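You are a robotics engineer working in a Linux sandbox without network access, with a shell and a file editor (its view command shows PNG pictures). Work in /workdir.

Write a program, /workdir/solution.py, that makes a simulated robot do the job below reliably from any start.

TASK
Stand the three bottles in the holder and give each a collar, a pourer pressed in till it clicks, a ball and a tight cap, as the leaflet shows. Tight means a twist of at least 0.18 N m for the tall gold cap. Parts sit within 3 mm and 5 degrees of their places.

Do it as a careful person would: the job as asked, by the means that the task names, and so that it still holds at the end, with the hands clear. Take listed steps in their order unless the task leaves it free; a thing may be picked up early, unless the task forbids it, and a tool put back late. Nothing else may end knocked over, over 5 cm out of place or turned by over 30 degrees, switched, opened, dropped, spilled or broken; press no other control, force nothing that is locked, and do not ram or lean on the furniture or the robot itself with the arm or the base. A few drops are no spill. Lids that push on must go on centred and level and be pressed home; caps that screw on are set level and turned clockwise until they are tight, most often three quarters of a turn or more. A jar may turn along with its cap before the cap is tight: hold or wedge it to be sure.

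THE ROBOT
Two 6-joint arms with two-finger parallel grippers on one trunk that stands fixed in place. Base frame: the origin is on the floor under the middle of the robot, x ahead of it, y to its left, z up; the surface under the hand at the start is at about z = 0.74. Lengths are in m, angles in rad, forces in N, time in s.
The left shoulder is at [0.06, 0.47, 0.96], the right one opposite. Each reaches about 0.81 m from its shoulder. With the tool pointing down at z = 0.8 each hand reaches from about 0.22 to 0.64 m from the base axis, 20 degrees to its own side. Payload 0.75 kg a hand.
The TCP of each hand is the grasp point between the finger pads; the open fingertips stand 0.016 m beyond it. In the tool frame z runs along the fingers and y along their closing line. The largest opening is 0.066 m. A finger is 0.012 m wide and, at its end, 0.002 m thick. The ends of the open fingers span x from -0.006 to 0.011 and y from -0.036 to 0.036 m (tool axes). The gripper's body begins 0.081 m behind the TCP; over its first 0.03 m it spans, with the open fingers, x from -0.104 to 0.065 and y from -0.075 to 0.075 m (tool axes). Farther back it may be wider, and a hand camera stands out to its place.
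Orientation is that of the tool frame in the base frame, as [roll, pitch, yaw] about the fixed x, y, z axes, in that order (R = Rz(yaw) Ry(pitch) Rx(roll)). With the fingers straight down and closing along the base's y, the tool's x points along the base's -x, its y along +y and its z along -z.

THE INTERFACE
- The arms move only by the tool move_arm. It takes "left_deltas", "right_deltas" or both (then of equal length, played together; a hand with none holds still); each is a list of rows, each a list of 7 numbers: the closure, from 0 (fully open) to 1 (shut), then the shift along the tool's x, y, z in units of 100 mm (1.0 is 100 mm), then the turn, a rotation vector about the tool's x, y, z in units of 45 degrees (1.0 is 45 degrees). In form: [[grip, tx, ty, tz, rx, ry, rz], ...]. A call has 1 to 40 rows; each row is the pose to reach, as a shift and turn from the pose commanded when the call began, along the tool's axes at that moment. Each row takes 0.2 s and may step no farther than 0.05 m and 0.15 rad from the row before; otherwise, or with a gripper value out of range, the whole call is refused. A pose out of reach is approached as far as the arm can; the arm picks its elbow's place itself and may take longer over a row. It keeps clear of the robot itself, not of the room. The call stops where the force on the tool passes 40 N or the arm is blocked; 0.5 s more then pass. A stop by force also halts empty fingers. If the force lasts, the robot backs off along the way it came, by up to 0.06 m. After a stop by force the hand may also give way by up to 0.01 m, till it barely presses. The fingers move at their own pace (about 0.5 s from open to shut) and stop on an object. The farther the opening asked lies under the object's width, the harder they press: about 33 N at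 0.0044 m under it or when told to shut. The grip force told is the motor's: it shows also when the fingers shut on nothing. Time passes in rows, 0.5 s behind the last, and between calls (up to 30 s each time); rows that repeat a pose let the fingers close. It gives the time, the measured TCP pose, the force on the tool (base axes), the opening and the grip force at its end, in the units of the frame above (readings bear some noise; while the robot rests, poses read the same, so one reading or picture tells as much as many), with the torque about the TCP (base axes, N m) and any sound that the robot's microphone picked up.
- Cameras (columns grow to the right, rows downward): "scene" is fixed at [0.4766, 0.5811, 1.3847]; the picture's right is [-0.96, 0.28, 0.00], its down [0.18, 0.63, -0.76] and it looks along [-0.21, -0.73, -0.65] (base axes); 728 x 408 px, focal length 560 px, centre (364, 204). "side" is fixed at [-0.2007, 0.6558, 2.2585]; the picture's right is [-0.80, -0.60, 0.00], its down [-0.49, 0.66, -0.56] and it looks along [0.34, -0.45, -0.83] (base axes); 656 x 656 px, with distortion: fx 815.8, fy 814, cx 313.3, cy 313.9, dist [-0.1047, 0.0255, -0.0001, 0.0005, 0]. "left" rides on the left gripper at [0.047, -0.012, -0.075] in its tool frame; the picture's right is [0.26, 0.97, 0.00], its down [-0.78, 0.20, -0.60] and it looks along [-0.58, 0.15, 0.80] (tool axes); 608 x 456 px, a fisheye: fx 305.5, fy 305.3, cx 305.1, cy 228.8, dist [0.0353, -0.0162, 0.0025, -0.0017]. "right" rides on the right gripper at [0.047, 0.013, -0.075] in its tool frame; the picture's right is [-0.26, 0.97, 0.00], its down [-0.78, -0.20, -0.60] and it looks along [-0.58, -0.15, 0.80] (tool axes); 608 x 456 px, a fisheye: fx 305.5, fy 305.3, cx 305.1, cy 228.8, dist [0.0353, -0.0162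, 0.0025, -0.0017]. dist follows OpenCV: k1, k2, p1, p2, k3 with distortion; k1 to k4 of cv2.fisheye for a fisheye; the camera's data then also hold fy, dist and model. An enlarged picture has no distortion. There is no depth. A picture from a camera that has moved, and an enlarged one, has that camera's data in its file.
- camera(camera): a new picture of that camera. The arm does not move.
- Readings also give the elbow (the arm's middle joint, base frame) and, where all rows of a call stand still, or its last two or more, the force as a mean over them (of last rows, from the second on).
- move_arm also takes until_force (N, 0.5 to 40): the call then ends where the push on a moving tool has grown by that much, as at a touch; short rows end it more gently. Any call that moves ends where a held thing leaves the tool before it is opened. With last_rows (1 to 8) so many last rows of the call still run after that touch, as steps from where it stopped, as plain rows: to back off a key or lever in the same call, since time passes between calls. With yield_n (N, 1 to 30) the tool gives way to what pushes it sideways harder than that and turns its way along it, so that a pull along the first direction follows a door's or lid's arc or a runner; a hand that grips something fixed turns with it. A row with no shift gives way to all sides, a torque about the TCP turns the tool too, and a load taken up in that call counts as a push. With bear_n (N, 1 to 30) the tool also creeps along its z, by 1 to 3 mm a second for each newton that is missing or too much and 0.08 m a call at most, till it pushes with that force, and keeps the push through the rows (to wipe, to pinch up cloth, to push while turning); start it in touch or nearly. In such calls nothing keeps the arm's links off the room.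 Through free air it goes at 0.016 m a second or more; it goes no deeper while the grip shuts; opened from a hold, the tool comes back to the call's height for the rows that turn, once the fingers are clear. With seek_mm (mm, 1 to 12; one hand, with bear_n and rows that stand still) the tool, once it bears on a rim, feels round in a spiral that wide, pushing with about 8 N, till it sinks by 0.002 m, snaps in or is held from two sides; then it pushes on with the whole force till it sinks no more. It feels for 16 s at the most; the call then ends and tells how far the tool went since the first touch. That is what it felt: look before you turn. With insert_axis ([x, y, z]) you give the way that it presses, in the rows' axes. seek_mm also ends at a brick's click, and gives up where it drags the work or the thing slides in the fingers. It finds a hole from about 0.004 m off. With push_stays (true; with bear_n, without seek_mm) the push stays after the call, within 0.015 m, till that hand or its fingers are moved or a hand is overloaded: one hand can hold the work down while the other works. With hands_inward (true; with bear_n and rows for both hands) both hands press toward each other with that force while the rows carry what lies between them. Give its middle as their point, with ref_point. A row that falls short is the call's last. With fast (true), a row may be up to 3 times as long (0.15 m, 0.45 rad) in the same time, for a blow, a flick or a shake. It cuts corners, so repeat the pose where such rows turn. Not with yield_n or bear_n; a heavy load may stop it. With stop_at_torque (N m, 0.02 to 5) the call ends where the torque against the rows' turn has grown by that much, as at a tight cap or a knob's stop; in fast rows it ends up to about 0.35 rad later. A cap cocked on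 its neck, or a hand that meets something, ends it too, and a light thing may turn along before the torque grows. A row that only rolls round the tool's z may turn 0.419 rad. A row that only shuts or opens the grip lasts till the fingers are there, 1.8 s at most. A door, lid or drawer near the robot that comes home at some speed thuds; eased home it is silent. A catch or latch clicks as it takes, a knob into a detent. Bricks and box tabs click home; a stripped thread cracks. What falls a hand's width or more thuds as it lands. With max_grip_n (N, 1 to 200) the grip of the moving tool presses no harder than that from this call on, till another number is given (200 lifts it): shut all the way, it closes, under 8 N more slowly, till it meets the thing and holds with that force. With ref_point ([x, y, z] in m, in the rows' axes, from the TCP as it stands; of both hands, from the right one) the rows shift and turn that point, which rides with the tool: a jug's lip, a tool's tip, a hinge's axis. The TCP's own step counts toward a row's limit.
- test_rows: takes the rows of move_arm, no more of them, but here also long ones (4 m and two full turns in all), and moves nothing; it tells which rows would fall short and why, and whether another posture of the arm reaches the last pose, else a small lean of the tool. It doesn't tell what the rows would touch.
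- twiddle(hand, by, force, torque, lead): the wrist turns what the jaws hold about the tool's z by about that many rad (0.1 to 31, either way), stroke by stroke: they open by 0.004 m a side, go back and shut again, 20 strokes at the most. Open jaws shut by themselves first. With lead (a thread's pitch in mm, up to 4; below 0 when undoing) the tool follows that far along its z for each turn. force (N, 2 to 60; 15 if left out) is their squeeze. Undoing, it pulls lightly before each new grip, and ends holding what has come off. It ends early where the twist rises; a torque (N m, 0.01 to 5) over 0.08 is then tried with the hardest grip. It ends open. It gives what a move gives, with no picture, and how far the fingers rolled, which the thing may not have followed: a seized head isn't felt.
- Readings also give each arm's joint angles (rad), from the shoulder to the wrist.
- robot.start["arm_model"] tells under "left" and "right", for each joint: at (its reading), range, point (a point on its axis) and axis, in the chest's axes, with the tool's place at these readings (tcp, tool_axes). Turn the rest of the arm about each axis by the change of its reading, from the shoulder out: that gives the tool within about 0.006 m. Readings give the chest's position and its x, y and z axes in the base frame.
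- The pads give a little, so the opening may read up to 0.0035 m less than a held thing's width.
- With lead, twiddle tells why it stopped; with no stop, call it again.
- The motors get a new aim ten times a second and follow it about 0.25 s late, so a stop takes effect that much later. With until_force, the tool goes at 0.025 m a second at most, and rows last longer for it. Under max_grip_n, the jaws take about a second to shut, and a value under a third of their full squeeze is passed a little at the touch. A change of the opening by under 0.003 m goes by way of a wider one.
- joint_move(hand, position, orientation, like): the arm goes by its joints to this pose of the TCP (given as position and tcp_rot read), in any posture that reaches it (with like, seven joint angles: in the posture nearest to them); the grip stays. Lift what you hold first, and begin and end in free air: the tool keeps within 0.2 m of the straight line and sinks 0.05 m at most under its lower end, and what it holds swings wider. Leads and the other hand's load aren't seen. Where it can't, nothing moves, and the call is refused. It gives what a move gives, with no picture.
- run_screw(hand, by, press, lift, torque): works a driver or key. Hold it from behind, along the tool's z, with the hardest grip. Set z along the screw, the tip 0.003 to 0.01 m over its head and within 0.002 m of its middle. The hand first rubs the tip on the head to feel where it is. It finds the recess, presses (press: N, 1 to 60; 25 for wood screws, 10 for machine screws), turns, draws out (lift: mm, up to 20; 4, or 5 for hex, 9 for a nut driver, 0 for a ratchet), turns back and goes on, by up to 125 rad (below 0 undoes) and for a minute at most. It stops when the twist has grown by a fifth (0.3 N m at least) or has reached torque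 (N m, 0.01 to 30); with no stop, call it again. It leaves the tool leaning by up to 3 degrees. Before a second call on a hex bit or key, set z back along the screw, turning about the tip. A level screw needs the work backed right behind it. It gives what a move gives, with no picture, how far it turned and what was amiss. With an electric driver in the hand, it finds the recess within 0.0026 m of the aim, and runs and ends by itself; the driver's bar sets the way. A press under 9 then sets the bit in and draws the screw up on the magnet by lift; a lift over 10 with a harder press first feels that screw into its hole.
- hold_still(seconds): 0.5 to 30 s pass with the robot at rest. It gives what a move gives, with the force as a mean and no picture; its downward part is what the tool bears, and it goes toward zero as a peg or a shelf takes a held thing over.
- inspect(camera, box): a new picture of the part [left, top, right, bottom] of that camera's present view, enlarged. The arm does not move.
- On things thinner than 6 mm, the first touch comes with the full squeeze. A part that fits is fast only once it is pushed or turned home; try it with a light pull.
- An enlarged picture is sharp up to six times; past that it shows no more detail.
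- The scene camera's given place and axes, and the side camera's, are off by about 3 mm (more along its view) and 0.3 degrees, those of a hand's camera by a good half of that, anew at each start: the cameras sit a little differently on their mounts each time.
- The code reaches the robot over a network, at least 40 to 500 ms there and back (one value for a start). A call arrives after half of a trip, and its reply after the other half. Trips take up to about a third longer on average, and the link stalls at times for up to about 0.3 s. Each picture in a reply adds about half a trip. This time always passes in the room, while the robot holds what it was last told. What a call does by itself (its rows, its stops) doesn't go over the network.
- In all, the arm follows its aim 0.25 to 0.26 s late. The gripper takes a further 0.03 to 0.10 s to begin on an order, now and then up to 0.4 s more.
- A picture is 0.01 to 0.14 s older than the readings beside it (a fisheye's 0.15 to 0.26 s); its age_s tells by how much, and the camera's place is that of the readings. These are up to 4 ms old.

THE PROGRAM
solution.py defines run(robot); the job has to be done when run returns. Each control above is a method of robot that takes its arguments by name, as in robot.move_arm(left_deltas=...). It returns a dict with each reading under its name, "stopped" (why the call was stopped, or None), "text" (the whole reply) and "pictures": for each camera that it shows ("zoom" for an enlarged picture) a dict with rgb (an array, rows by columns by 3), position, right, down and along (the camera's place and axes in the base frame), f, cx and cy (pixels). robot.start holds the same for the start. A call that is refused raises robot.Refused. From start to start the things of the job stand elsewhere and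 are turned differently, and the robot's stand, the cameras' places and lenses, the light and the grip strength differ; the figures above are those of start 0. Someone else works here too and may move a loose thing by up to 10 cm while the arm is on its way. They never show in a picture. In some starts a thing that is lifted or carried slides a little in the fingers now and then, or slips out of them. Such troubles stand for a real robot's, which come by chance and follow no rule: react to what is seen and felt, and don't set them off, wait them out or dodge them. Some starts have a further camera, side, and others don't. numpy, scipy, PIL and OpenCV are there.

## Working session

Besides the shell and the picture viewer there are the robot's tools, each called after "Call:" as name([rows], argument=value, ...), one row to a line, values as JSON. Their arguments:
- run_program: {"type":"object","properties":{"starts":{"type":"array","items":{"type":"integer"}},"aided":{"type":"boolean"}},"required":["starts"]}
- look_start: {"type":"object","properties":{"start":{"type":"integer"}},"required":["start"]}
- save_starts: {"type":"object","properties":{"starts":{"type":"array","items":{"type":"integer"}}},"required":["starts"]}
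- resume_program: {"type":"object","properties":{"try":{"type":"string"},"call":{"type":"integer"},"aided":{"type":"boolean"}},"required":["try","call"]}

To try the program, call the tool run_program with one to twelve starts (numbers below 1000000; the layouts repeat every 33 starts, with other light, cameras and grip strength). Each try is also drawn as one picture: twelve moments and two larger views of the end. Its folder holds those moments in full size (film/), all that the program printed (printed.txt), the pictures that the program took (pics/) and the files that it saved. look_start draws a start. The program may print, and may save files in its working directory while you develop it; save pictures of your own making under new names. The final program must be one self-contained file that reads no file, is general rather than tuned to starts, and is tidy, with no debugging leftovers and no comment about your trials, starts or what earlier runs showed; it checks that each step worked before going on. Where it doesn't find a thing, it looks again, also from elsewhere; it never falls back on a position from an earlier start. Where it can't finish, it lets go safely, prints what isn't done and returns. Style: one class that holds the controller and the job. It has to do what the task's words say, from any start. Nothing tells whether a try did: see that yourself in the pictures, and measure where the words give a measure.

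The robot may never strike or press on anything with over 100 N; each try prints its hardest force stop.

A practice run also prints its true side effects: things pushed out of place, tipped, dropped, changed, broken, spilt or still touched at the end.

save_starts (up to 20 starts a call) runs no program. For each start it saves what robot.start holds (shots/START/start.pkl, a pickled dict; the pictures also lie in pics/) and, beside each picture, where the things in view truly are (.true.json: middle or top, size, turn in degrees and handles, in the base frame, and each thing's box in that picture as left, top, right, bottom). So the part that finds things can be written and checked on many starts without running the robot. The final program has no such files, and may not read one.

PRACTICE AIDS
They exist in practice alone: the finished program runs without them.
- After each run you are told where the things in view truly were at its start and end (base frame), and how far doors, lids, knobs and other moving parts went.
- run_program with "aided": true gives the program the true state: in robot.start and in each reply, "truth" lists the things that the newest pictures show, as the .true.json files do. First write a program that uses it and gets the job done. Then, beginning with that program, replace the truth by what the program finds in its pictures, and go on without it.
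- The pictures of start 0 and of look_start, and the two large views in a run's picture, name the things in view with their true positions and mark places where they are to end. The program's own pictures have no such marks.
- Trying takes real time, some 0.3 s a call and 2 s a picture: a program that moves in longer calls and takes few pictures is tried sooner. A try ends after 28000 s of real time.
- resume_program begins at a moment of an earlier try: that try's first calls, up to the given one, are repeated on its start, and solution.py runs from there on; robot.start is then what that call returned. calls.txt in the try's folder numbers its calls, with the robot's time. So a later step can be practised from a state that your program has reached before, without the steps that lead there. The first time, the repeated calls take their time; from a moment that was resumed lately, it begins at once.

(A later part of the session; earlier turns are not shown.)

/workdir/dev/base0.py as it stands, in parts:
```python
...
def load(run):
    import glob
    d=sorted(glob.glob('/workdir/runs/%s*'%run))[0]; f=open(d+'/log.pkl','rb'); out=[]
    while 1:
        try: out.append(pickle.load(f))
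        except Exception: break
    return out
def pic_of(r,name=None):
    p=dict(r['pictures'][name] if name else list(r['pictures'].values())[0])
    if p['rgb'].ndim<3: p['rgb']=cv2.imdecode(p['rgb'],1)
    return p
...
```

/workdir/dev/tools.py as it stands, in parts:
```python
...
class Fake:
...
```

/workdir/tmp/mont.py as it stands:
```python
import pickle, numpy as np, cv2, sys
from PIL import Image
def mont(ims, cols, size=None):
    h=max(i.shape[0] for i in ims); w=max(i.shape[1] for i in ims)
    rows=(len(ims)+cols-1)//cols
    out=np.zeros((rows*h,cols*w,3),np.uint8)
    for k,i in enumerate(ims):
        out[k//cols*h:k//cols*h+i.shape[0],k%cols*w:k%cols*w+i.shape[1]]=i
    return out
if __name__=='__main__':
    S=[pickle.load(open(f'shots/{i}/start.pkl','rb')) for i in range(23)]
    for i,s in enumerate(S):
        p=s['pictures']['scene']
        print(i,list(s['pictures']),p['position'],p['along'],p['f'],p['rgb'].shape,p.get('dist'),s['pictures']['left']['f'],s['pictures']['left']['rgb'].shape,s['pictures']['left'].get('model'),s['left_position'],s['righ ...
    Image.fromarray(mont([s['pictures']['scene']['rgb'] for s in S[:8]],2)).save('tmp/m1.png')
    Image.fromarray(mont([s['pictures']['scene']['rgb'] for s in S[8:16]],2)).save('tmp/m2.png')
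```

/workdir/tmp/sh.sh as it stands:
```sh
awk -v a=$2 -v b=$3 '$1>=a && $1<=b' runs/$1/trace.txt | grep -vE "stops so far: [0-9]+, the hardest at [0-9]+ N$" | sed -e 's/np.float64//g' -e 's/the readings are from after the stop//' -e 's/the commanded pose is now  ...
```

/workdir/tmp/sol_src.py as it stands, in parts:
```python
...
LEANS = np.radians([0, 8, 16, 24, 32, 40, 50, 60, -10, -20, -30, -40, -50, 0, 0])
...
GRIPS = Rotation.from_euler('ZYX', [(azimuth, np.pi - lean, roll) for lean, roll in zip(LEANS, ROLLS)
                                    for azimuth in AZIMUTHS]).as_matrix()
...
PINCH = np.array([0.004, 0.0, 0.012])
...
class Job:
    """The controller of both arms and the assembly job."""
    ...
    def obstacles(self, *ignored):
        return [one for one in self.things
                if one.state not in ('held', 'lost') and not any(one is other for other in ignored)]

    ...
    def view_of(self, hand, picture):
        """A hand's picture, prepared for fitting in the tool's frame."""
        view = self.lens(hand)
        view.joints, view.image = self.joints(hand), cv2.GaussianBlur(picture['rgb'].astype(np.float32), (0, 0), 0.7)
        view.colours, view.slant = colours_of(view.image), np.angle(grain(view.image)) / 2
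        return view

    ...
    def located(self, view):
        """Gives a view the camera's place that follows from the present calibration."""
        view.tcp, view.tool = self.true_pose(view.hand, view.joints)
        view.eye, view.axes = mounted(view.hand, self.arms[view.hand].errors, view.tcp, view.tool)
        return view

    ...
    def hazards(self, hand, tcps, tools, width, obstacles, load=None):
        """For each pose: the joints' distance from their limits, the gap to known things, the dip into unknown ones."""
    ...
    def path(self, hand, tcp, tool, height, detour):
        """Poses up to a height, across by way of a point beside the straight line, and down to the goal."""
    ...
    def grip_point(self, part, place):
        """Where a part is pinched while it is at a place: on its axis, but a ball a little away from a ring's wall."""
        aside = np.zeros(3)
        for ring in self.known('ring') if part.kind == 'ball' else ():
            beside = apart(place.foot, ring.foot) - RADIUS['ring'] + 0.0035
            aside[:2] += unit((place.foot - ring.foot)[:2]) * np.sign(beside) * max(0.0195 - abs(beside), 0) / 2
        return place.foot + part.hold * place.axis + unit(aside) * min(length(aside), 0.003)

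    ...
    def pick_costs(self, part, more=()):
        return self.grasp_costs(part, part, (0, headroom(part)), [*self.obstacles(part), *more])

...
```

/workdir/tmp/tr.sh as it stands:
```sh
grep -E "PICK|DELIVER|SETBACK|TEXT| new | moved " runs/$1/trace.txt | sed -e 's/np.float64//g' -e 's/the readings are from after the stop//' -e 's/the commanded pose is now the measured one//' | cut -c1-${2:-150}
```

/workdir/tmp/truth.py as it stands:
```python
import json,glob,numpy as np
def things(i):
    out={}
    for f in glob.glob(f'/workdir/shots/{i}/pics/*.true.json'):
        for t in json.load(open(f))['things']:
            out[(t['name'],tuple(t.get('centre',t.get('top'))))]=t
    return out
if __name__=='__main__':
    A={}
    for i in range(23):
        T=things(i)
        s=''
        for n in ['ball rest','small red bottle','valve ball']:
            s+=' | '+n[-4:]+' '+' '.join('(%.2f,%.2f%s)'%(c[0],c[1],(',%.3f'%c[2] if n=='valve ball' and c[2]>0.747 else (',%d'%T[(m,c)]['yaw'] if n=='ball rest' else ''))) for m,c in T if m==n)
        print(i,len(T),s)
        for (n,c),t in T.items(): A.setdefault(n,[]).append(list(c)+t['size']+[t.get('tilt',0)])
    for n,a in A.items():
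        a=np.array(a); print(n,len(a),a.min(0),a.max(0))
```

View /workdir/tmp/m1.png

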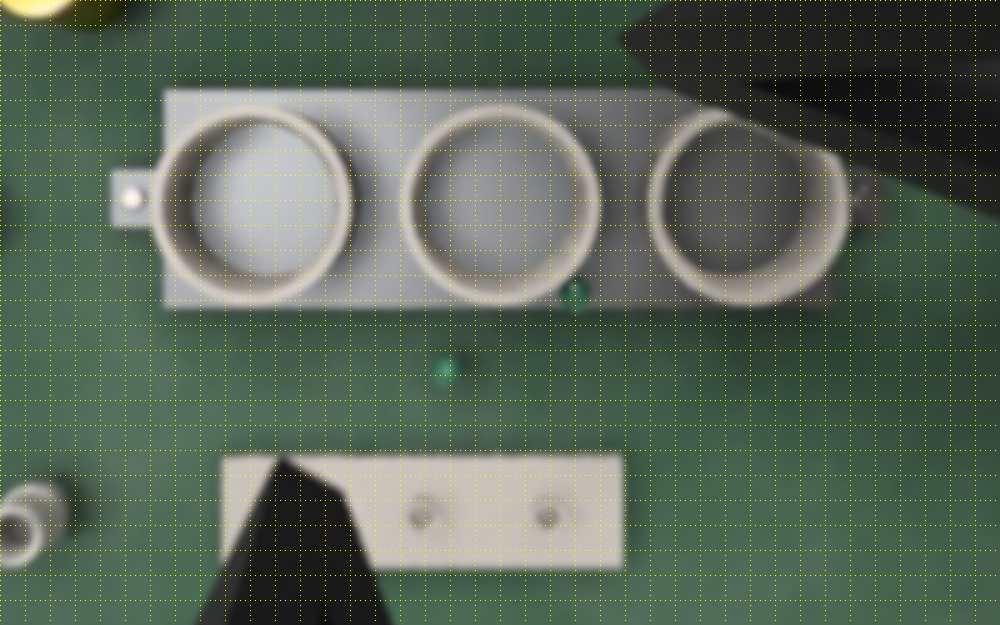

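View /workdir/start0/pics/000_scene.png

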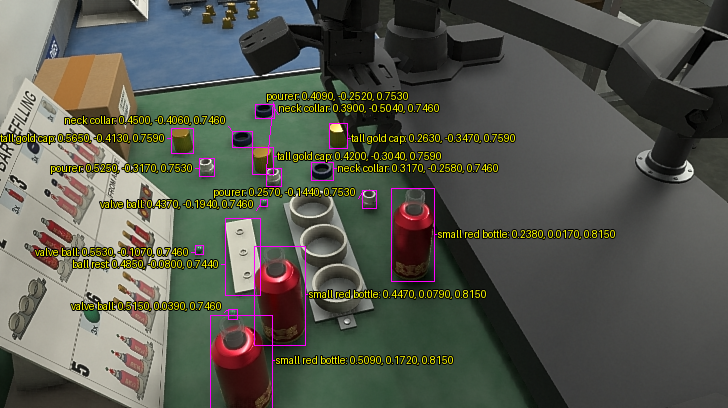

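```bash
cd /workdir; sh tmp/tr.sh 029_start15 170 | head -60; ls runs/029_start15 | grep state | sort -V | tr '\n' ' '; cat tmp/pics.py; cat tmp/m.py
```

```text
19 47/80 PICK right bottle [0.268 0.018 0.74 ] [0. 0. 1.] lean 0.0 az 90 cost 0.5 ring [ 0.412 -0.191  0.746] [0. 0. 1.]
28 82/117 DELIVER right bottle ring [ 0.412 -0.191  0.746] az 60
42 101/143 PICK left bottle [0.48  0.167 0.74 ] [0. 0. 1.] lean 0.14 az 310 cost 2.2 ring [ 0.412 -0.007  0.746] [0. 0. 1.]
52 123/173 TEXT move_arm left hand out of reach, approached as far as the arm can: row 3 (row 3: the arm is stretched; short by 0.011 m and 0.0 rad) | heard: thud
57 130/182 SETBACK dropped
62 137/199 new bottle [0.511 0.135 0.769] [ 0.558 -0.83   0.   ] 0.5010910901310818
62 137/205 SETBACK no grip is found for a bottle
65 154/230 new bottle [0.513 0.132 0.769] [ 0.566 -0.825  0.   ] 0.4860607683269424
65 154/236 SETBACK no grip is found for a bottle
68 170/258 new bottle [0.514 0.133 0.769] [ 0.56  -0.829  0.   ] 0.511467154005538
68 170/263 SETBACK no grip is found for a bottle
71 186/283 new bottle [0.512 0.134 0.769] [ 0.566 -0.825  0.   ] 0.49248127860192276
71 186/288 SETBACK no grip is found for a bottle
74 201/312 new bottle [0.511 0.134 0.769] [ 0.566 -0.825  0.   ] 0.4876646343682769
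74 201/318 SETBACK no grip is found for a bottle
79 232/362 moved cap [0.52  0.046 0.74 ] [ 0.476 -0.06   0.74 ] 0.7109778065476171
81 243/377 new bottle [0.514 0.134 0.769] [ 0.55  -0.835  0.   ] 0.523461750164016
81 243/383 PICK right cap [ 0.476 -0.06   0.74 ] [0. 0. 1.] lean 0.14 az 0 cost 1.7 cap [ 0.428 -0.388  0.74 ] [0. 0. 1.]
90 276/425 DELIVER right cap cap [ 0.428 -0.388  0.74 ] az -30
98 289/455 SETBACK no grip is found for a bottle
116 382/607 new bottle [0.515 0.134 0.769] [ 0.561 -0.828  0.   ] 0.6029673814627199
116 382/614 SETBACK no grip is found for a bottle
145 543/864 new ring [0.415 0.028 0.746] [0. 0. 1.] 0.30747901568011665
172 647/1016 PICK left bottle [0.574 0.138 0.74 ] [0. 0. 1.] lean 0.28 az 310 cost 2.8 ring [ 0.412 -0.007  0.746] [0. 0. 1.]
182 675/1054 DELIVER left bottle ring [ 0.412 -0.007  0.746] az -70
197 708/1105 new bottle [0.456 0.09  0.769] [ 0.611 -0.792  0.   ] 0.6085516213096416
197 708/1116 SETBACK no grip is found for a bottle
201 734/1152 new bottle [0.457 0.087 0.769] [ 0.617 -0.787  0.   ] 0.4749662897542368
201 734/1161 SETBACK no grip is found for a bottle
204 752/1185 new bottle [0.457 0.087 0.769] [ 0.613 -0.79   0.   ] 0.4899301997470712
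204 752/1192 SETBACK no grip is found for a bottle
207 769/1216 new bottle [0.457 0.088 0.769] [ 0.614 -0.789  0.   ] 0.47514073435826987
207 769/1226 SETBACK no grip is found for a bottle
210 786/1248 new bottle [0.457 0.088 0.769] [ 0.613 -0.79   0.   ] 0.48297723711322105
210 786/1254 SETBACK no grip is found for a bottle
217 822/1302 new bottle [0.457 0.089 0.769] [ 0.61  -0.792  0.   ] 0.549364673605419
217 822/1309 SETBACK no grip is found for a bottle
281 1130/1733 new bottle [0.455 0.089 0.769] [ 0.608 -0.794  0.   ] 0.6900667392878894
281 1130/1741 SETBACK no grip is found for a bottle
state2.pkl state19.pkl state28.pkl state42.pkl state50.pkl state60.pkl state62.pkl state63.pkl state65.pkl state66.pkl state68.pkl state69.pkl state71.pkl state72.pkl state74.pkl state75.pkl state81.pkl state90.pkl state98.pkl state99.pkl state116.pkl state117.pkl state172.pkl state182.pkl state194.pkl state198.pkl state201.pkl state202.pkl state204.pkl state205.pkl state207.pkl state208.pkl state210.pkl state211.pkl state217.pkl state218.pkl state271.pkl state282.pkl state336.pkl import sys; sys.path.insert(0,'/workdir/dev')
from tools import *
ims=[]; cache={}
cols=int(sys.argv[1])
for a in sys.argv[2:]:
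    run,ns=a.split(':')
    if run not in cache: cache[run]={n:r for n,name,kw,r in load(run) }
    L=cache[run]
    for n in ns.split(','):
        n=int(n)
        while not any(c in L[n].get('pictures',{}) for c in('left','right')): n-=1
        im=pic_of(L[n])['rgb'][:int(os.environ.get('H',456)),int(os.environ.get('X',0)):608-int(os.environ.get('X',0))].copy(); cv2.putText(im,'%s:%d'%(run,n),(3,12),0,.4,(255,255,0)); ims.append(im)
save(ims,cols)
import sys,numpy as np,cv2
import os
os.path.exists(__import__("sys").argv[1]) and os.remove(__import__("sys").argv[1])
from PIL import Image
sys.path.insert(0,'/workdir/tmp')
from mont import mont
out,cols,sc=sys.argv[1],int(sys.argv[2]),float(sys.argv[3])
ims=[]
for f in sys.argv[4:]:
    i=np.array(Image.open(f).convert('RGB'))
    if sc!=1: i=cv2.resize(i,None,fx=sc,fy=sc,interpolation=cv2.INTER_AREA if sc<1 else cv2.INTER_CUBIC)
    cv2.putText(i,f.split('/')[-1][:-4],(3,12),0,0.4,(255,255,0),1)
    ims.append(i)
Image.fromarray(mont(ims,cols)).save(out)
```

```bash
cd /workdir; export OMP_NUM_THREADS=1; ls runs/029_start15/pics | grep scene; python tmp/m.py tmp/m1.png 2 0.9 $(ls runs/029_start15/pics/*scene.png | sed -n 2,2p) runs/029_start15/v062.jpg runs/029_start15/v197.jpg $(ls runs/029_start15/film/* | tail -1); cat > tmp/st.py <<'E'
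import sys; sys.path.insert(0,'/workdir/dev')
from tools import *
def state(run,n):
    L=load(run); j=Job.__new__(Job); vars(j).update(pickle.load(open('/workdir/runs/%s/state%d.pkl'%(run,n),'rb'))); j.robot=Fake(L); j.relief=j.relief.astype(float)
    j.reply=[r for k,name,kw,r in L if k<=n and 'left_position' in r][-1]; j.L={k:(name,kw,r) for k,name,kw,r in L}
    return j
def view_at(j,n):
    name,kw,r=j.L[n]; j.reply=[j.L[k][2] for k in range(n+1) if 'left_position' in j.L[k][2]][-1]; return j.located(j.view_of(kw['camera'],pic_of(r)))
E
cat > tmp/a.py <<'E'
from st import *
for n in (62,201):
    j=state('029_start15',n)
    for t in j.things: print(t.kind,t.state,t.foot,t.axis) if t.foot[1]>-.1 else 0
    j=state('029_start15',n+1)
    p=[t for t in j.things if t.axis[2]<.5][-1]; p.state='loose'
    c=j.pick_costs(p); print(c.min(),[(s,round(LEANS[g//36],2),g%36*10,c[s,g].round(1)) for s,g in zip(*np.where(c<np.inf))])
    ok=abs(GRIPS[...,1]@p.axis)<.09
    for h in ['left']:
        T=GRIPS[ok]; sl,g,d=j.hazards(h,j.grip_point(p,p)-T@PINCH,T,.066,j.obstacles(p))
        for k,a,b,e in zip(np.where(ok)[0],sl,g,d):
            if a>-.1: print(h,round(LEANS[k//36],2),k%36*10,a.round(2),b.round(3),e)
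E
cd tmp; python a.py
```

```text
000_scene.json
000_scene.png
074_scene.json
074_scene.png
cap loose [0.52  0.046 0.74 ] [0. 0. 1.]
bottle lost [0.48  0.168 0.741] [0. 0. 1.]
bottle loose [0.574 0.138 0.74 ] [0. 0. 1.]
ball loose [0.364 0.062 0.74 ] [0. 0. 1.]
bottle loose [0.511 0.135 0.769] [ 0.558 -0.83   0.   ]
ring loose [ 0.412 -0.007  0.746] [0. 0. 1.]
ring loose [ 0.412 -0.099  0.746] [0. 0. 1.]
inf []
left 0.28 300 0.1 -0.025 0
left 0.42 300 0.21 -0.019 0
left 0.56 300 0.27 -0.025 0
left 0.7 300 0.11 -0.02 0
left 0.87 300 0.06 -0.024 0
left 1.05 300 0.1 -0.025 0
left -0.17 120 0.01 -0.025 0
left -0.35 120 0.19 -0.02 0
left -0.52 120 0.27 -0.025 0
left -0.7 120 0.1 -0.024 0
left -0.87 120 0.07 -0.026 0
bottle lost [0.48  0.168 0.741] [0. 0. 1.]
bottle fitted [ 0.412 -0.007  0.746] [0. 0. 1.]
ball loose [0.364 0.062 0.74 ] [0. 0. 1.]
bottle lost [0.511 0.135 0.769] [ 0.558 -0.83   0.   ]
bottle lost [0.513 0.132 0.769] [ 0.566 -0.825  0.   ]
bottle lost [0.514 0.133 0.769] [ 0.56  -0.829  0.   ]
bottle lost [0.512 0.134 0.769] [ 0.566 -0.825  0.   ]
bottle lost [0.511 0.134 0.769] [ 0.566 -0.825  0.   ]
bottle lost [0.514 0.134 0.769] [ 0.55  -0.835  0.   ]
bottle lost [0.515 0.134 0.769] [ 0.561 -0.828  0.   ]
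bottle lost [0.456 0.09  0.769] [ 0.611 -0.792  0.   ]
bottle loose [0.457 0.087 0.769] [ 0.617 -0.787  0.   ]
ring loose [ 0.412 -0.007  0.746] [0. 0. 1.]
ring loose [ 0.412 -0.099  0.746] [0. 0. 1.]
inf []
left 0.28 310 0.16 -0.013 0
left 0.42 310 0.26 -0.017 0
left 0.56 310 0.14 -0.014 0
left 0.7 310 -0.1 -0.017 0
left -0.17 130 -0.0 -0.012 0
left -0.35 130 0.03 -0.017 0
left -0.52 130 0.1 -0.016 0
```

View /workdir/tmp/m1.png

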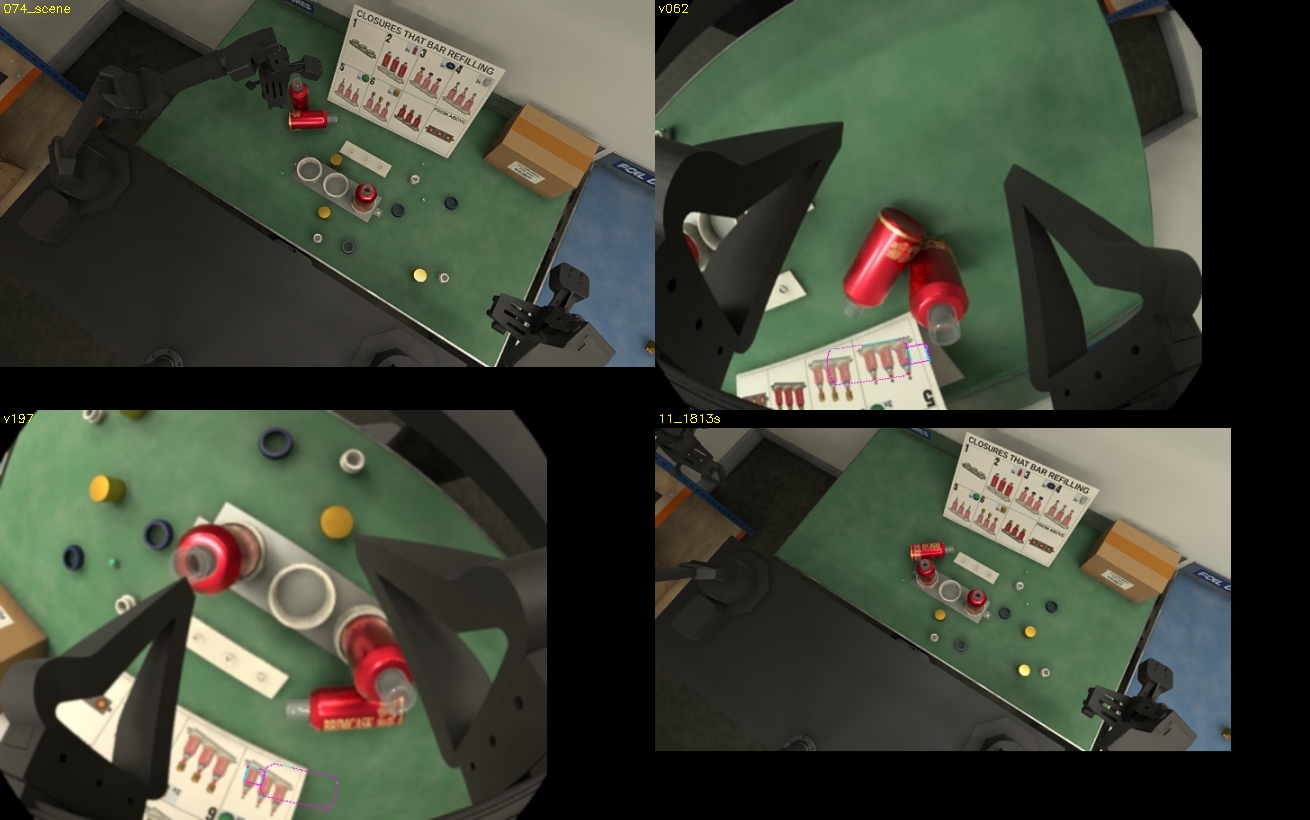

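```bash
cd /workdir; sh tmp/tr.sh 029_start2 150 | grep -vE "DELIVER" | awk '/pourer/ || /SETBACK/' | sed -e 's/  */ /g' | head -70
```

```text
54 115/181 SETBACK dropped
79 177/281 SETBACK a bottle is not where it was
215 411/656 SETBACK dropped
242 457/734 PICK right pourer [ 0.52 -0.487 0.74 ] [0. 0. 1.] lean 0.0 az 20 cost 0.0 ring [ 0.31 -0.289 0.746] [0. 0. 1.]
260 484/770 PICK right pourer [ 0.386 -0.371 0.74 ] [0. 0. 1.] lean 0.0 az 0 cost 0.2 ring [ 0.312 -0.103 0.746] [0. 0. 1.]
276 504/799 SETBACK dropped
295 562/898 new pourer [ 0.443 -0.177 0.748] [-0.927 0.023 0.375] 0.42061871241853493
295 562/913 PICK right pourer [ 0.443 -0.177 0.748] [-0.927 0.023 0.375] lean 0.42 az 180 cost 27.0 pourer [0.295 0.02 0.753] [0.5 0.866 0. ]
297 584/938 SETBACK a pourer has moved
298 586/955 PICK right pourer [ 0.457 -0.172 0.743] [-0.927 0.009 0.375] lean 0.42 az 180 cost 29.1 pourer [0.295 0.02 0.753] [0.5 0.866 0. ]
300 602/977 new pourer [ 0.449 -0.176 0.747] [0.005 0.927 0.375] 0.49844257568512385
300 602/977 SETBACK a pourer is not where it was
301 607/997 PICK right pourer [ 0.449 -0.176 0.747] [0.005 0.927 0.375] lean -0.35 az 90 cost 12.5 pourer [ 0.512 -0.262 0.74 ] [0. 0. 1.]
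303 625/1027 SETBACK a pourer is not where it was
306 637/1044 new pourer [0.777 0.106 0.747] [-0.508 0.776 0.375] 0.47676448654245934
306 637/1063 SETBACK no grip is found for a pourer
314 691/1139 new pourer [ 0.565 -0.059 0.748] [ 0.921 -0.104 0.375] 0.5303627948022749
314 691/1158 PICK right pourer [ 0.565 -0.059 0.748] [ 0.921 -0.104 0.375] lean 0.7 az 350 cost 27.5 pourer [0.295 0.02 0.753] [0.5 0.866 0. ]
317 723/1194 SETBACK a pourer is not where it was
326 761/1263 new pourer [ 0.64 -0.416 0.747] [-0.538 -0.755 0.375] 0.5200591622107295
326 761/1275 PICK right pourer [ 0.64 -0.416 0.747] [-0.538 -0.755 0.375] lean 0.87 az 60 cost 10.8 pourer [0.302 0.032 0.74 ] [0. 0. 1.]
328 783/1300 SETBACK a pourer is not where it was
333 801/1329 new pourer [ 0.443 -0.174 0.748] [-0.927 0.029 0.375] 0.4325147835187059
333 801/1342 PICK right pourer [ 0.443 -0.174 0.748] [-0.927 0.029 0.375] lean 0.0 az 10 cost 26.1 pourer [ 0.519 -0.25 0.753] [-0.5 -0.866 0.
335 822/1370 SETBACK a pourer is not where it was
338 831/1384 new pourer [0.78 0.106 0.747] [-0.474 0.797 0.375] 0.471563434748925
338 831/1401 SETBACK no grip is found for a pourer
346 884/1456 new pourer [0.61 0.029 0.747] [-0.483 -0.791 0.375] 0.5323645937883199
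346 884/1473 SETBACK no grip is found for a pourer
358 959/1570 new pourer [0.618 0.014 0.747] [-0.592 0.714 0.375] 0.530338068204218
358 959/1586 PICK left pourer [0.618 0.014 0.747] [-0.592 0.714 0.375] lean 0.87 az 310 cost 11.5 pourer [0.302 0.032 0.74 ] [0. 0. 1.]
361 995/1622 SETBACK a pourer is not where it was
364 1006/1637 new pourer [ 0.299 -0.069 0.747] [-0.927 0.016 0.375] 0.6048286095822077
364 1006/1650 SETBACK no grip is found for a pourer
370 1043/1695 new pourer [ 0.431 -0.175 0.748] [ 0.927 -0.009 0.375] 0.48753622806011
370 1043/1708 PICK right pourer [ 0.431 -0.175 0.748] [ 0.927 -0.009 0.375] lean -0.35 az 0 cost 14.7 pourer [ 0.512 -0.22 0.74 ] [0. 0. 1.]
372 1067/1743 SETBACK a pourer is not where it was
375 1076/1761 new pourer [ 0.44 -0.28 0.747] [-0.014 -0.927 0.375] 0.4075014489477659
375 1076/1774 PICK right pourer [ 0.44 -0.28 0.747] [-0.014 -0.927 0.375] lean 0.87 az 90 cost 12.9 pourer [0.302 0.032 0.74 ] [0. 0. 1.]
377 1097/1804 SETBACK a pourer is not where it was
382 1114/1838 new pourer [ 0.405 -0.424 0.74 ] [0. 0. 1.] 0.37759605584492734
382 1114/1839 PICK right pourer [ 0.328 -0.445 0.74 ] [0. 0. 1.] lean 0.0 az 70 cost 0.5 ring [ 0.311 -0.196 0.746] [0. 0. 1.]
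404 1146/1905 PICK right pourer [ 0.405 -0.424 0.74 ] [0. 0. 1.] lean 0.0 az 70 cost 0.7 ring [ 0.312 -0.103 0.746] [0. 0. 1.]
406 1149/1919 SETBACK a pourer is not where it was
415 1192/1995 new pourer [ 0.295 -0.322 0.748] [-0.927 -0.003 0.375] 0.5649296794448188
415 1192/2012 SETBACK no grip is found for a pourer
422 1237/2082 new pourer [ 0.442 -0.176 0.747] [0.005 0.927 0.375] 0.44440667404508133
422 1237/2096 PICK right pourer [ 0.442 -0.176 0.747] [0.005 0.927 0.375] lean -0.52 az 90 cost 20.8 pourer [ 0.512 -0.346 0.74 ] [0. 0. 1.]
424 1264/2133 SETBACK a pourer is not where it was
427 1274/2151 new pourer [0.761 0.096 0.747] [-0.456 0.807 0.375] 0.6197913794047071
427 1274/2169 SETBACK no grip is found for a pourer
442 1358/2316 new pourer [ 0.567 -0.117 0.748] [ 0.92 -0.118 0.375] 0.5243842184287013
442 1358/2331 PICK right pourer [ 0.567 -0.117 0.748] [ 0.92 -0.118 0.375] lean 0.42 az 350 cost 28.6 pourer [0.295 0.02 0.753] [0.5 0.866 0. 
444 1384/2368 SETBACK a pourer is not where it was
447 1394/2387 new pourer [ 0.662 -0.431 0.747] [-0.534 -0.758 0.375] 0.4985625781234739
447 1394/2399 PICK right pourer [ 0.662 -0.431 0.747] [-0.534 -0.758 0.375] lean -0.35 az 240 cost 11.6 pourer [ 0.344 -0.43 0.74 ] [0. 0. 1.]
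449 1418/2433 SETBACK a pourer is not where it was
454 1439/2475 new pourer [ 0.441 -0.3 0.748] [-0.927 0.019 0.375] 0.4050074454612571
454 1439/2491 PICK right pourer [ 0.441 -0.3 0.748] [-0.927 0.019 0.375] lean 0.0 az 0 cost 24.3 pourer [ 0.337 -0.418 0.753] [ 0.5 -0.866 0.
456 1465/2533 new pourer [ 0.402 -0.444 0.748] [0.163 0.913 0.375] 0.6099484215916084
456 1465/2533 SETBACK a pourer is not where it was
457 1472/2559 PICK right pourer [ 0.402 -0.444 0.748] [0.163 0.913 0.375] lean -0.35 az 80 cost 9.9 pourer [ 0.428 -0.346 0.74 ] [0. 0. 1.]
474 1511/2632 PICK right pourer [ 0.428 -0.346 0.74 ] [0. 0. 1.] lean 0.0 az 120 cost 0.3 ring [ 0.312 -0.103 0.746] [0. 0. 1.]
512 1559/2719 SETBACK dropped
519 1574/2738 SETBACK a ball is not where it was
611 1711/2998 SETBACK dropped
```

```bash
cd /workdir; sh tmp/tr.sh 029_start7 150 | sed -e 's/  */ /g' | head -24; echo; sh tmp/tr.sh 029_start14 150 | sed -e 's/  */ /g' | head -40
```

```text
19 44/84 PICK right collar [ 0.27 -0.132 0.74 ] [0. 0. 1.] lean 0.0 az 40 cost 0.2 collar [ 0.512 -0.388 0.74 ] [0. 0. 1.]
28 80/115 DELIVER right collar collar [ 0.512 -0.388 0.74 ] az -10
37 92/131 PICK right bottle [0.221 0.01 0.74 ] [0. 0. 1.] lean 0.0 az 50 cost 0.0 ring [ 0.357 -0.192 0.746] [0. 0. 1.]
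51 113/160 SETBACK dropped
58 128/186 new bottle [ 0.228 -0.002 0.74 ] [0. 0. 1.] 0.5595627074630218
58 128/187 PICK right bottle [ 0.228 -0.002 0.74 ] [0. 0. 1.] lean 0.0 az 160 cost 0.1 ring [ 0.357 -0.192 0.746] [0. 0. 1.]
65 141/204 DELIVER right bottle ring [ 0.357 -0.192 0.746] az 130
75 155/231 PICK left bottle [0.38 0.164 0.74 ] [0. 0. 1.] lean 0.0 az 300 cost 1.3 ring [ 0.358 -0.007 0.746] [0. 0. 1.]
83 172/256 DELIVER left bottle ring [ 0.358 -0.007 0.746] az -170
93 187/285 SETBACK something is in the way of the left hand
94 189/288 DELIVER left bottle ring [ 0.358 -0.007 0.746] az 150
105 205/319 PICK left bottle [0.478 0.231 0.74 ] [0. 0. 1.] lean -0.35 az 170 cost 3.9 ring [ 0.357 -0.099 0.746] [0. 0. 1.]
114 218/337 DELIVER left bottle ring [ 0.357 -0.099 0.746] az 130
124 234/367 SETBACK something is in the way of the left hand
125 236/369 DELIVER left bottle ring [ 0.357 -0.099 0.746] az 130
136 252/399 PICK right collar [ 0.512 -0.388 0.74 ] [0. 0. 1.] lean 0.0 az 30 cost 0.5 ring [ 0.358 -0.007 0.746] [0. 0. 1.]
149 279/431 TEXT move_arm heard: thud
154 285/437 SETBACK dropped
159 291/449 new collar [ 0.513 -0.386 0.74 ] [0. 0. 1.] 0.7779549629332538
159 291/450 PICK right collar [ 0.504 -0.53 0.74 ] [0. 0. 1.] lean 0.0 az 350 cost 0.0 ring [ 0.358 -0.007 0.746] [0. 0. 1.]
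168 308/470 DELIVER right collar ring [ 0.358 -0.007 0.746] az 60
179 328/497 PICK right collar [ 0.513 -0.386 0.74 ] [0. 0. 1.] lean 0.0 az 350 cost 0.2 ring [ 0.357 -0.192 0.746] [0. 0. 1.]
186 340/517 DELIVER right collar ring [ 0.357 -0.192 0.746] az 20
200 358/549 PICK right collar [ 0.425 -0.138 0.74 ] [0. 0. 1.] lean -0.35 az 350 cost 4.2 ring [ 0.357 -0.099 0.746] [0. 0. 1.]

19 43/94 PICK left ball [0.331 0.028 0.74 ] [0. 0. 1.] lean 0.0 az 300 cost 2.3 ball [0.428 0.242 0.74 ] [0. 0. 1.]
30 81/141 DELIVER left ball ball [0.428 0.242 0.74 ] az -20
39 92/158 PICK left bottle [0.303 0.127 0.74 ] [0. 0. 1.] lean 0.0 az 320 cost 0.0 ring [0.409 0.042 0.746] [0. 0. 1.]
47 102/174 TEXT move_arm stopped in row 2 (left hand): the held thing left the tool; 
47 102/174 SETBACK the left arm was stopped: stopped in row 2 (left hand): the held thing left the tool; 
53 109/184 new bottle [0.305 0.126 0.74 ] [0. 0. 1.] 0.6108744143293019
53 109/185 PICK left bottle [0.305 0.126 0.74 ] [0. 0. 1.] lean 0.0 az 280 cost 0.2 ring [0.409 0.042 0.746] [0. 0. 1.]
61 120/202 DELIVER left bottle ring [0.409 0.042 0.746] az -80
73 136/233 SETBACK a bottle did not go in
74 138/236 DELIVER left bottle ring [0.409 0.042 0.746] az -40
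87 153/269 SETBACK a bottle did not go in
88 155/271 DELIVER left bottle ring [0.409 0.042 0.746] az 0
101 171/302 PICK right bottle [ 0.303 -0.067 0.74 ] [0. 0. 1.] lean 0.0 az 60 cost 0.6 ring [ 0.411 -0.143 0.746] [0. 0. 1.]
110 190/328 DELIVER right bottle ring [ 0.411 -0.143 0.746] az 40
122 205/353 PICK left bottle [0.508 0.121 0.74 ] [0. 0. 1.] lean 0.28 az 310 cost 3.3 ring [ 0.41 -0.05 0.746] [0. 0. 1.]
131 224/384 DELIVER left bottle ring [ 0.41 -0.05 0.746] az -60
142 241/417 PICK right collar [ 0.362 -0.328 0.74 ] [0. 0. 1.] lean 0.0 az 50 cost 0.5 ring [ 0.41 -0.05 0.746] [0. 0. 1.]
153 262/449 TEXT move_arm heard: thud
158 268/456 SETBACK dropped
163 274/469 new collar [ 0.385 -0.295 0.74 ] [0. 0. 1.] 0.7420268820186129
163 274/470 PICK right collar [ 0.495 -0.204 0.74 ] [0. 0. 1.] lean 0.0 az 10 cost 0.1 ring [ 0.41 -0.05 0.746] [0. 0. 1.]
172 291/493 DELIVER right collar ring [ 0.41 -0.05 0.746] az 30
183 306/517 PICK right collar [ 0.385 -0.295 0.74 ] [0. 0. 1.] lean 0.0 az 50 cost 0.3 ring [ 0.411 -0.143 0.746] [0. 0. 1.]
190 317/534 DELIVER right collar ring [ 0.411 -0.143 0.746] az 60
203 334/563 PICK right collar [ 0.25 -0.207 0.74 ] [0. 0. 1.] lean -0.35 az 350 cost 4.2 ring [0.409 0.042 0.746] [0. 0. 1.]
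205 338/570 PICK right collar [ 0.249 -0.208 0.741] [0. 0. 1.] lean -0.35 az 50 cost 6.2 ring [0.409 0.042 0.746] [0. 0. 1.]
213 351/589 DELIVER right collar ring [0.409 0.042 0.746] az -100
225 370/626 PICK right pourer [ 0.492 -0.278 0.74 ] [0. 0. 1.] lean 0.0 az 230 cost 0.0 ring [ 0.411 -0.143 0.746] [0. 0. 1.]
227 375/636 new ring [ 0.214 -0.616 0.746] [0. 0. 1.] 0.3129930366777872
239 390/656 SETBACK dropped
244 399/676 new pourer [ 0.364 -0.235 0.74 ] [0. 0. 1.] 0.5163416072124888
244 399/677 PICK right pourer [ 0.403 -0.47 0.74 ] [0. 0. 1.] lean 0.0 az 0 cost 0.2 ring [ 0.41 -0.05 0.746] [0. 0. 1.]
251 413/696 DELIVER right pourer ring [ 0.41 -0.05 0.746] az 50
261 428/719 TEXT move_arm heard: snap
266 434/727 PICK right pourer [ 0.328 -0.206 0.74 ] [0. 0. 1.] lean 0.0 az 350 cost 1.0 ring [ 0.411 -0.143 0.746] [0. 0. 1.]
276 448/749 DELIVER right pourer ring [ 0.411 -0.143 0.746] az -10
283 457/768 TEXT move_arm heard: snap
288 463/779 PICK right pourer [ 0.364 -0.235 0.74 ] [0. 0. 1.] lean -0.35 az 310 cost 3.6 ring [0.409 0.042 0.746] [0. 0. 1.]
290 466/785 SETBACK a pourer has moved
291 468/803 PICK right pourer [ 0.364 -0.235 0.768] [ 0. 0. -1.] lean -0.7 az 310 cost 37.6 pourer [ 0.505 -0.376 0.753] [ 0.5 -0.866 0. ]
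```

```bash
cd /workdir; sh tmp/sh.sh 029_start7 83 94 140; echo; sh tmp/sh.sh 029_start14 61 74 140;  sh tmp/sh.sh 029_start14 75 100 140 | grep -E "held|spot|lower"
```

```text
83 172/256 follow l miss [ 1. -4. -1. -2. 3. 3.] .--.+. F [1.0, -2.0, -11.3] w 0.0258
83 172/256 DELIVER left bottle ring [ 0.358 -0.007 0.746] az -170
83 172/256 route left [0.3 0.064 0.934] cost 0.13 h 0.946 via [0. 0.] gap 23 slack 0.56 dips 0 16 rows 0.0s
84 176/263 follow l miss [ 2. -2. 5. -1. -1. -3.] .++.-. F [2.6, -1.1, 3.8] w 0.0258
85 176/266 held bottle mid [ 4.6 0.3 13. ] axis [-0.006 0.003 -1. ] score 0.59 share 0.79
85 176/266 spot ring [ 0.358 -0.007 0.746] d [ 1.3 -0.4 2.5] score 0.74 share 1.00 col 0.93
85 176/266 route left [ 0.354 -0.008 0.923] cost 0.09 h 0.935 via [0. 0.] gap 8 slack 0.10 dips 0 3 rows 0.0s
86 180/271 follow l miss [-1. 15. -1. 0. -2. 2.] .-+.-. F [11.5, -19.5, 2.0] w 0.0258
86 180/271 settle [-0.6 1.6 -9. ]
87 181/273 follow l miss [-1. 14. -1. 3. -3. 2.] .-+.-. F [4.1, -7.3, -2.2] w 0.0258
87 181/273 settle [-1.1 0.9 -7.7]
88 182/275 follow l miss [ 0. 13. -6. 0. 5. 1.] .-+.-. F [10.4, -17.7, 2.1] w 0.0258
88 182/275 settle [-1.3 1.6 -5.5]
89 183/277 follow l miss [-0. 12. 1. -0. -0. 1.] .-+.-. F [-0.3, -1.7, -2.0] w 0.0258
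89 183/277 settle [-1.2 2.1 -7.1]
90 184/279 follow l miss [ 1. 7. 5. 1. -3. -2.] .-+.-. F [3.5, -5.9, -1.0] w 0.0258
90 184/279 settle [-1.7 1.5 -5.8]
91 185/280 follow l miss [ 1. 9. -5. 0. 5. -2.] .-+.-. F [3.6, -6.1, -0.8] w 0.0258
91 185/280 settle [-1.4 0.9 -3.6]
92 186/282 follow l miss [ 1. 10. 2. -0. -3. -2.] .-+.-. F [-8.4, 13.6, -6.5] w 0.0258
92 186/282 settle [-1.4 1.1 -6.3]
93 187/285 follow l miss [ 1. 4. 13. -2. -9. -2.] .-+.-. F [-3.0, 4.9, -4.7] w 0.0258
93 187/285 SETBACK something is in the way of the left hand
94 189/288 follow l miss [ -0. -22. 17. 4. -6. 2.] .-..+. F [2.9, -1.8, -10.0] w 0.0258
94 189/288 DELIVER left bottle ring [ 0.358 -0.007 0.746] az 150
94 189/288 route left [0.359 0.085 0.935] cost 0.09 h 0.961 via [0. 0.] gap 23 slack 0.10 dips 0 7 rows 0.0s

61 120/202 follow l miss [ 2. -0. -9. 0. 3. 2.] .--.+. F [0.1, -1.3, -10.9] w 0.0263
61 120/202 DELIVER left bottle ring [0.409 0.042 0.746] az -80
61 120/202 route left [ 0.365 -0.017 0.934] cost 0.15 h 0.946 via [0. 0.] gap 20 slack 0.02 dips 0 6 rows 0.0s
62 124/210 follow l miss [ 1. 12. -8. -1. 9. 1.] .+..-. F [2.5, -2.6, 4.1] w 0.0263
63 124/212 held bottle mid [ 4.4 0. 12.1] axis [ 0.006 0.002 -1. ] score 0.55 share 0.79
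63 124/212 spot ring [0.409 0.042 0.746] d [-0.8 -0.9 2.2] score 0.77 share 0.97 col 0.84
63 124/212 route left [0.409 0.037 0.922] cost 0.07 h 0.939 via [0. 0.] gap 8 slack 0.10 dips 0 3 rows 0.0s
64 127/215 follow l miss [ 2. -13. -17. -5. 12. 4.] .++.-. F [12.0, -15.9, 1.2] w 0.0263
64 127/215 settle [ 3.2 -3.2 11. ]
65 128/218 follow l miss [ 0. -9. -13. -1. 4. 1.] .+-.+. F [-8.5, 11.4, -6.8] w 0.0263
65 128/218 settle [ 3.4 -3.6 8.8]
66 129/219 follow l miss [-3. -8. 3. 3. -6. -4.] .+-.+. F [-8.5, 11.4, -5.8] w 0.0263
66 129/219 settle [ 2.1 -1.3 3.4]
67 130/221 follow l miss [-3. -8. 2. -3. -2. -3.] .+-.+. F [-10.1, 12.8, -6.5] w 0.0263
67 130/221 settle [3. 0.5 3.9]
68 130/223 follow l miss [-1. -8. 6. -2. -4. 0.] .+-.+- F [-2.7, 2.8, -5.2] w 0.0263
68 130/223 settle [1.5 0.4 2.4]
69 132/224 follow l miss [ 0. 3. 11. 0. -10. 2.] ..+.-. F [3.9, -5.6, 7.2] w 0.0263
69 132/224 lower [ 0.5 -0.2 -3.9] left 22.7
70 133/226 follow l miss [ -0. 10. 11. 2. -11. 3.] .++.-. F [13.0, -15.9, 14.6] w 0.0263
70 133/226 lower [ 0.8 -0.5 -4. ] left 22.6
71 134/228 follow l miss [ 3. 10. -2. -2. -3. 1.] .++.-. F [3.3, -4.8, 3.8] w 0.0261
71 134/228 lower [ 0.5 1.1 -7.8] left 18.7
72 135/231 follow l miss [ 2. 11. 4. -1. -3. -0.] ..+.-. F [2.8, -4.5, 4.4] w 0.0261
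72 135/231 lower [ 1.2 -0.2 -9.8] left 16.8
73 136/233 follow l miss [ 1. 11. 1. -1. -1. -0.] .++.-. F [3.8, -4.2, 3.7] w 0.0261
73 136/233 lower [ 0.9 -0.3 -12.2] left 14.4
73 136/233 SETBACK a bottle did not go in
74 138/236 follow l miss [-2. -1. -9. 1. 7. -3.] ..-.+. F [-0.5, 0.4, -10.4] w 0.0261
74 138/236 DELIVER left bottle ring [0.409 0.042 0.746] az -40
74 138/236 route left [0.457 0.056 0.934] cost 0.05 h 0.946 via [0. 0.] gap 20 slack 0.02 dips 0 8 rows 0.0s
76 140/242 held bottle mid [ 4.5 0. 12. ] axis [-0.006 0.006 -1. ] score 0.61 share 0.79
76 140/242 spot ring [0.409 0.042 0.746] d [-0.3 0.1 1.6] score 0.75 share 0.68 col 0.98
82 147/258 lower [ 0.9 -0.6 -7.1] left 20.6
83 148/260 lower [ 1.1 -0.6 -11.1] left 16.6
84 150/262 lower [ 1.1 -0.8 -15.2] left 12.5
85 151/264 lower [ 1.7 -1. -19.2] left 8.4
86 152/267 lower [ 1.9 -1.1 -19.5] left 8.1
87 153/269 lower [ 1.8 -1.3 -20.7] left 7.0
90 158/278 held bottle mid [ 4.3 0. 12.3] axis [-0.027 0.006 -1. ] score 0.60 share 0.78
90 158/278 spot ring [0.409 0.042 0.746] d [-0.6 -0.4 1.9] score 0.71 share 1.00 col 0.94
95 164/290 lower [-0.7 0.3 -9.5] left 19.2
96 165/292 lower [ -0. -0.1 -14.4] left 14.3
97 166/294 lower [ 0.1 -0.6 -24.4] left 4.3
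98 167/296 lower [ -0.1 -0.2 -26.8] left 2.0
```

```bash
cd /workdir; export OMP_NUM_THREADS=1; sh tmp/sh.sh 029_start2 276 296 140 | grep -E "spot" | head -30; python tmp/pics.py 3 029_start2:281,284,287,382,406,456
```

```text
281 510/809 spot pourer [ 0.405 -0.43 0.74 ] d [ -2.7 -12.8 10.1] score 0.54 share 1.00 col 1.00 [0.137 0.917 0.375] [0.31 0.31 0.31 0.54]
281 510/810 spot pourer [ 0.439 -0.238 0.74 ] d [-10.1 5.2 5.7] score 0.33 share 0.84 col 0.99 [ 0.927 -0.018 0.375] [0.17 0.28 0.11 0.14]
281 510/810 spot pourer [ 0.342 -0.316 0.74 ] d [-1.3 -9.5 -2.1] score 0.18 share 0.90 col 0.94 [0. 0. 1.] [0.2 0.18 0.16 0.11]
281 510/811 spot pourer [ 0.435 -0.296 0.74 ] d [-20.5 -3.8 5.5] score 0.31 share 1.00 col 0.97 [0.925 0.068 0.375] [0.22 0.31 0.16 0.15]
283 517/821 spot pourer [ 0.406 -0.43 0.74 ] d [ -2.3 -12.8 8.6] score 0.55 share 1.00 col 0.99 [0.145 0.916 0.375] [0.3 0.21 0.29 0.54]
283 517/822 spot pourer [ 0.439 -0.298 0.74 ] d [ 10.2 -10.4 8.1] score 0.33 share 1.00 col 0.95 [-0.144 0.916 0.375] [0.23 0.26 0.15 0.15]
283 517/822 spot pourer [ 0.439 -0.166 0.74 ] d [-6.4 -2.8 5.3] score 0.27 share 1.00 col 0.99 [0.926 0.051 0.375] [0.19 0.27 0.22 0.2 ]
283 517/823 spot pourer [ 0.341 -0.316 0.74 ] d [ 0.9 -15.2 6.1] score 0.32 share 1.00 col 0.89 [-0.656 0.655 0.375] [0.21 0.22 0.14 0.12]
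283 517/823 spot pourer [ 0.284 -0.317 0.74 ] d [13. 10.2 10.5] score 0.51 share 0.64 col 0.67 [-0.927 0.023 0.375] [0.1 0.11 0.14 0.13]
285 526/835 spot pourer [ 0.404 -0.429 0.74 ] d [ -2.4 -12.7 9.2] score 0.48 share 1.00 col 0.93 [0.151 0.915 0.375] [0.4 0.24 0.36 0.47]
285 526/835 spot pourer [ 0.344 -0.162 0.74 ] d [-8.4 -5. 8. ] score 0.18 share 0.87 col 0.69 [0.912 0.165 0.375] [0.11 0.16 0.1 0.06]
285 526/836 spot pourer [ 0.434 -0.164 0.74 ] d [-3.3 -6.6 6.5] score 0.36 share 1.00 col 0.98 [ 0.927 -0.002 0.375] [0.18 0.36 0.22 0.16]
285 526/836 spot pourer [ 0.421 -0.296 0.74 ] d [-2. 1.2 -1.3] score 0.21 share 0.87 col 0.84 [0. 0. 1.] [0.21 0.12 0.14 0.13]
285 526/837 spot pourer [ 0.439 -0.254 0.74 ] d [-9.2 -6.7 8.4] score 0.35 share 0.85 col 0.97 [0.927 0.019 0.375] [0.17 0.27 0.3 0.19]
287 533/847 spot pourer [ 0.405 -0.43 0.74 ] d [ -2.8 -12.8 7.8] score 0.51 share 1.00 col 0.93 [0.151 0.915 0.375] [0.37 0.25 0.23 0.49]
287 533/848 spot pourer [ 0.444 -0.205 0.74 ] d [-12.3 11.3 11.3] score 0.31 share 0.77 col 0.89 [ 0.92 -0.117 0.375] [0.17 0.21 0.2 0.14]
287 533/849 spot pourer [ 0.438 -0.293 0.74 ] d [-7.9 11.4 9.9] score 0.24 share 1.00 col 0.95 [ 0.927 -0.007 0.375] [0.18 0.24 0.12 0.13]
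287 533/849 spot pourer [ 0.664 -0.748 0.74 ] d [-5.5 -7.6 -2.5] score 0.30 share 0.97 col 0.99 [-0.08 0.924 0.375] [0.21 0.27 0.23 0.22]
289 540/858 spot pourer [ 0.437 -0.3 0.74 ] d [ 0.9 4.2 30.9] score 0.26 share 1.00 col 1.00 [ 0. 0. -1.] [0.23 0.19 0.13 0.15]
289 540/858 spot pourer [ 0.436 -0.168 0.74 ] d [-9.3 -4.2 -6.3] score 0.21 share 1.00 col 0.99 [0. 0. 1.] [0.25 0.22 0.16 0.17]
289 540/859 spot pourer [ 0.589 -0.396 0.74 ] d [-13.7 5.5 8.4] score 0.36 share 1.00 col 1.00 [0.927 0.031 0.375] [0.25 0.36 0.17 0.14]
289 540/860 spot pourer [ 0.058 -0.567 0.74 ] d [-7. 8. 5.5] score 0.20 share 0.88 col 0.97 [ 0.549 -0.747 0.375] [0.16 0.15 0.14 0.14]
291 548/870 spot pourer [ 0.406 -0.431 0.74 ] d [ -2.3 -13.5 6.3] score 0.53 share 1.00 col 0.96 [0.169 0.912 0.375] [0.32 0.2 0.19 0.53]
291 548/871 spot pourer [ 0.574 -0.021 0.74 ] d [-16. 14.9 7.5] score 0.32 share 0.65 col 0.48 [ 0.728 -0.574 0.375] [0.09 0.14 0.19 0.18]
291 548/871 spot pourer [ 0.439 -0.288 0.74 ] d [-23.4 -5.8 3.4] score 0.35 share 1.00 col 1.00 [ 0.927 -0.022 0.375] [0.19 0.35 0.16 0.16]
291 548/872 spot pourer [ 0.425 -0.269 0.74 ] d [-12.5 -1.4 10.1] score 0.35 share 0.98 col 1.00 [0.927 0.003 0.375] [0.2 0.34 0.15 0.07]
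293 554/881 spot pourer [ 0.405 -0.429 0.74 ] d [ -2. -13.6 8. ] score 0.53 share 1.00 col 0.98 [0.133 0.918 0.375] [0.29 0.19 0.49 0.53]
293 554/882 spot pourer [ 0.276 -0.252 0.74 ] d [-5.9 21.9 12.3] score 0.21 share 0.89 col 0.54 [ 0.218 -0.901 0.375] [0.13 0.12 0.15 0.13]
293 554/882 spot pourer [ 0.273 -0.318 0.74 ] d [ 1.4 -12.8 7.1] score 0.31 share 0.60 col 0.67 [0.084 0.923 0.375] [0.16 0.11 0.18 0.18]
293 554/883 spot pourer [ 0.582 -0.393 0.74 ] d [ 2. 15.1 9. ] score 0.26 share 1.00 col 0.97 [-0.182 -0.909 0.375] [0.23 0.23 0.15 0.21]
```

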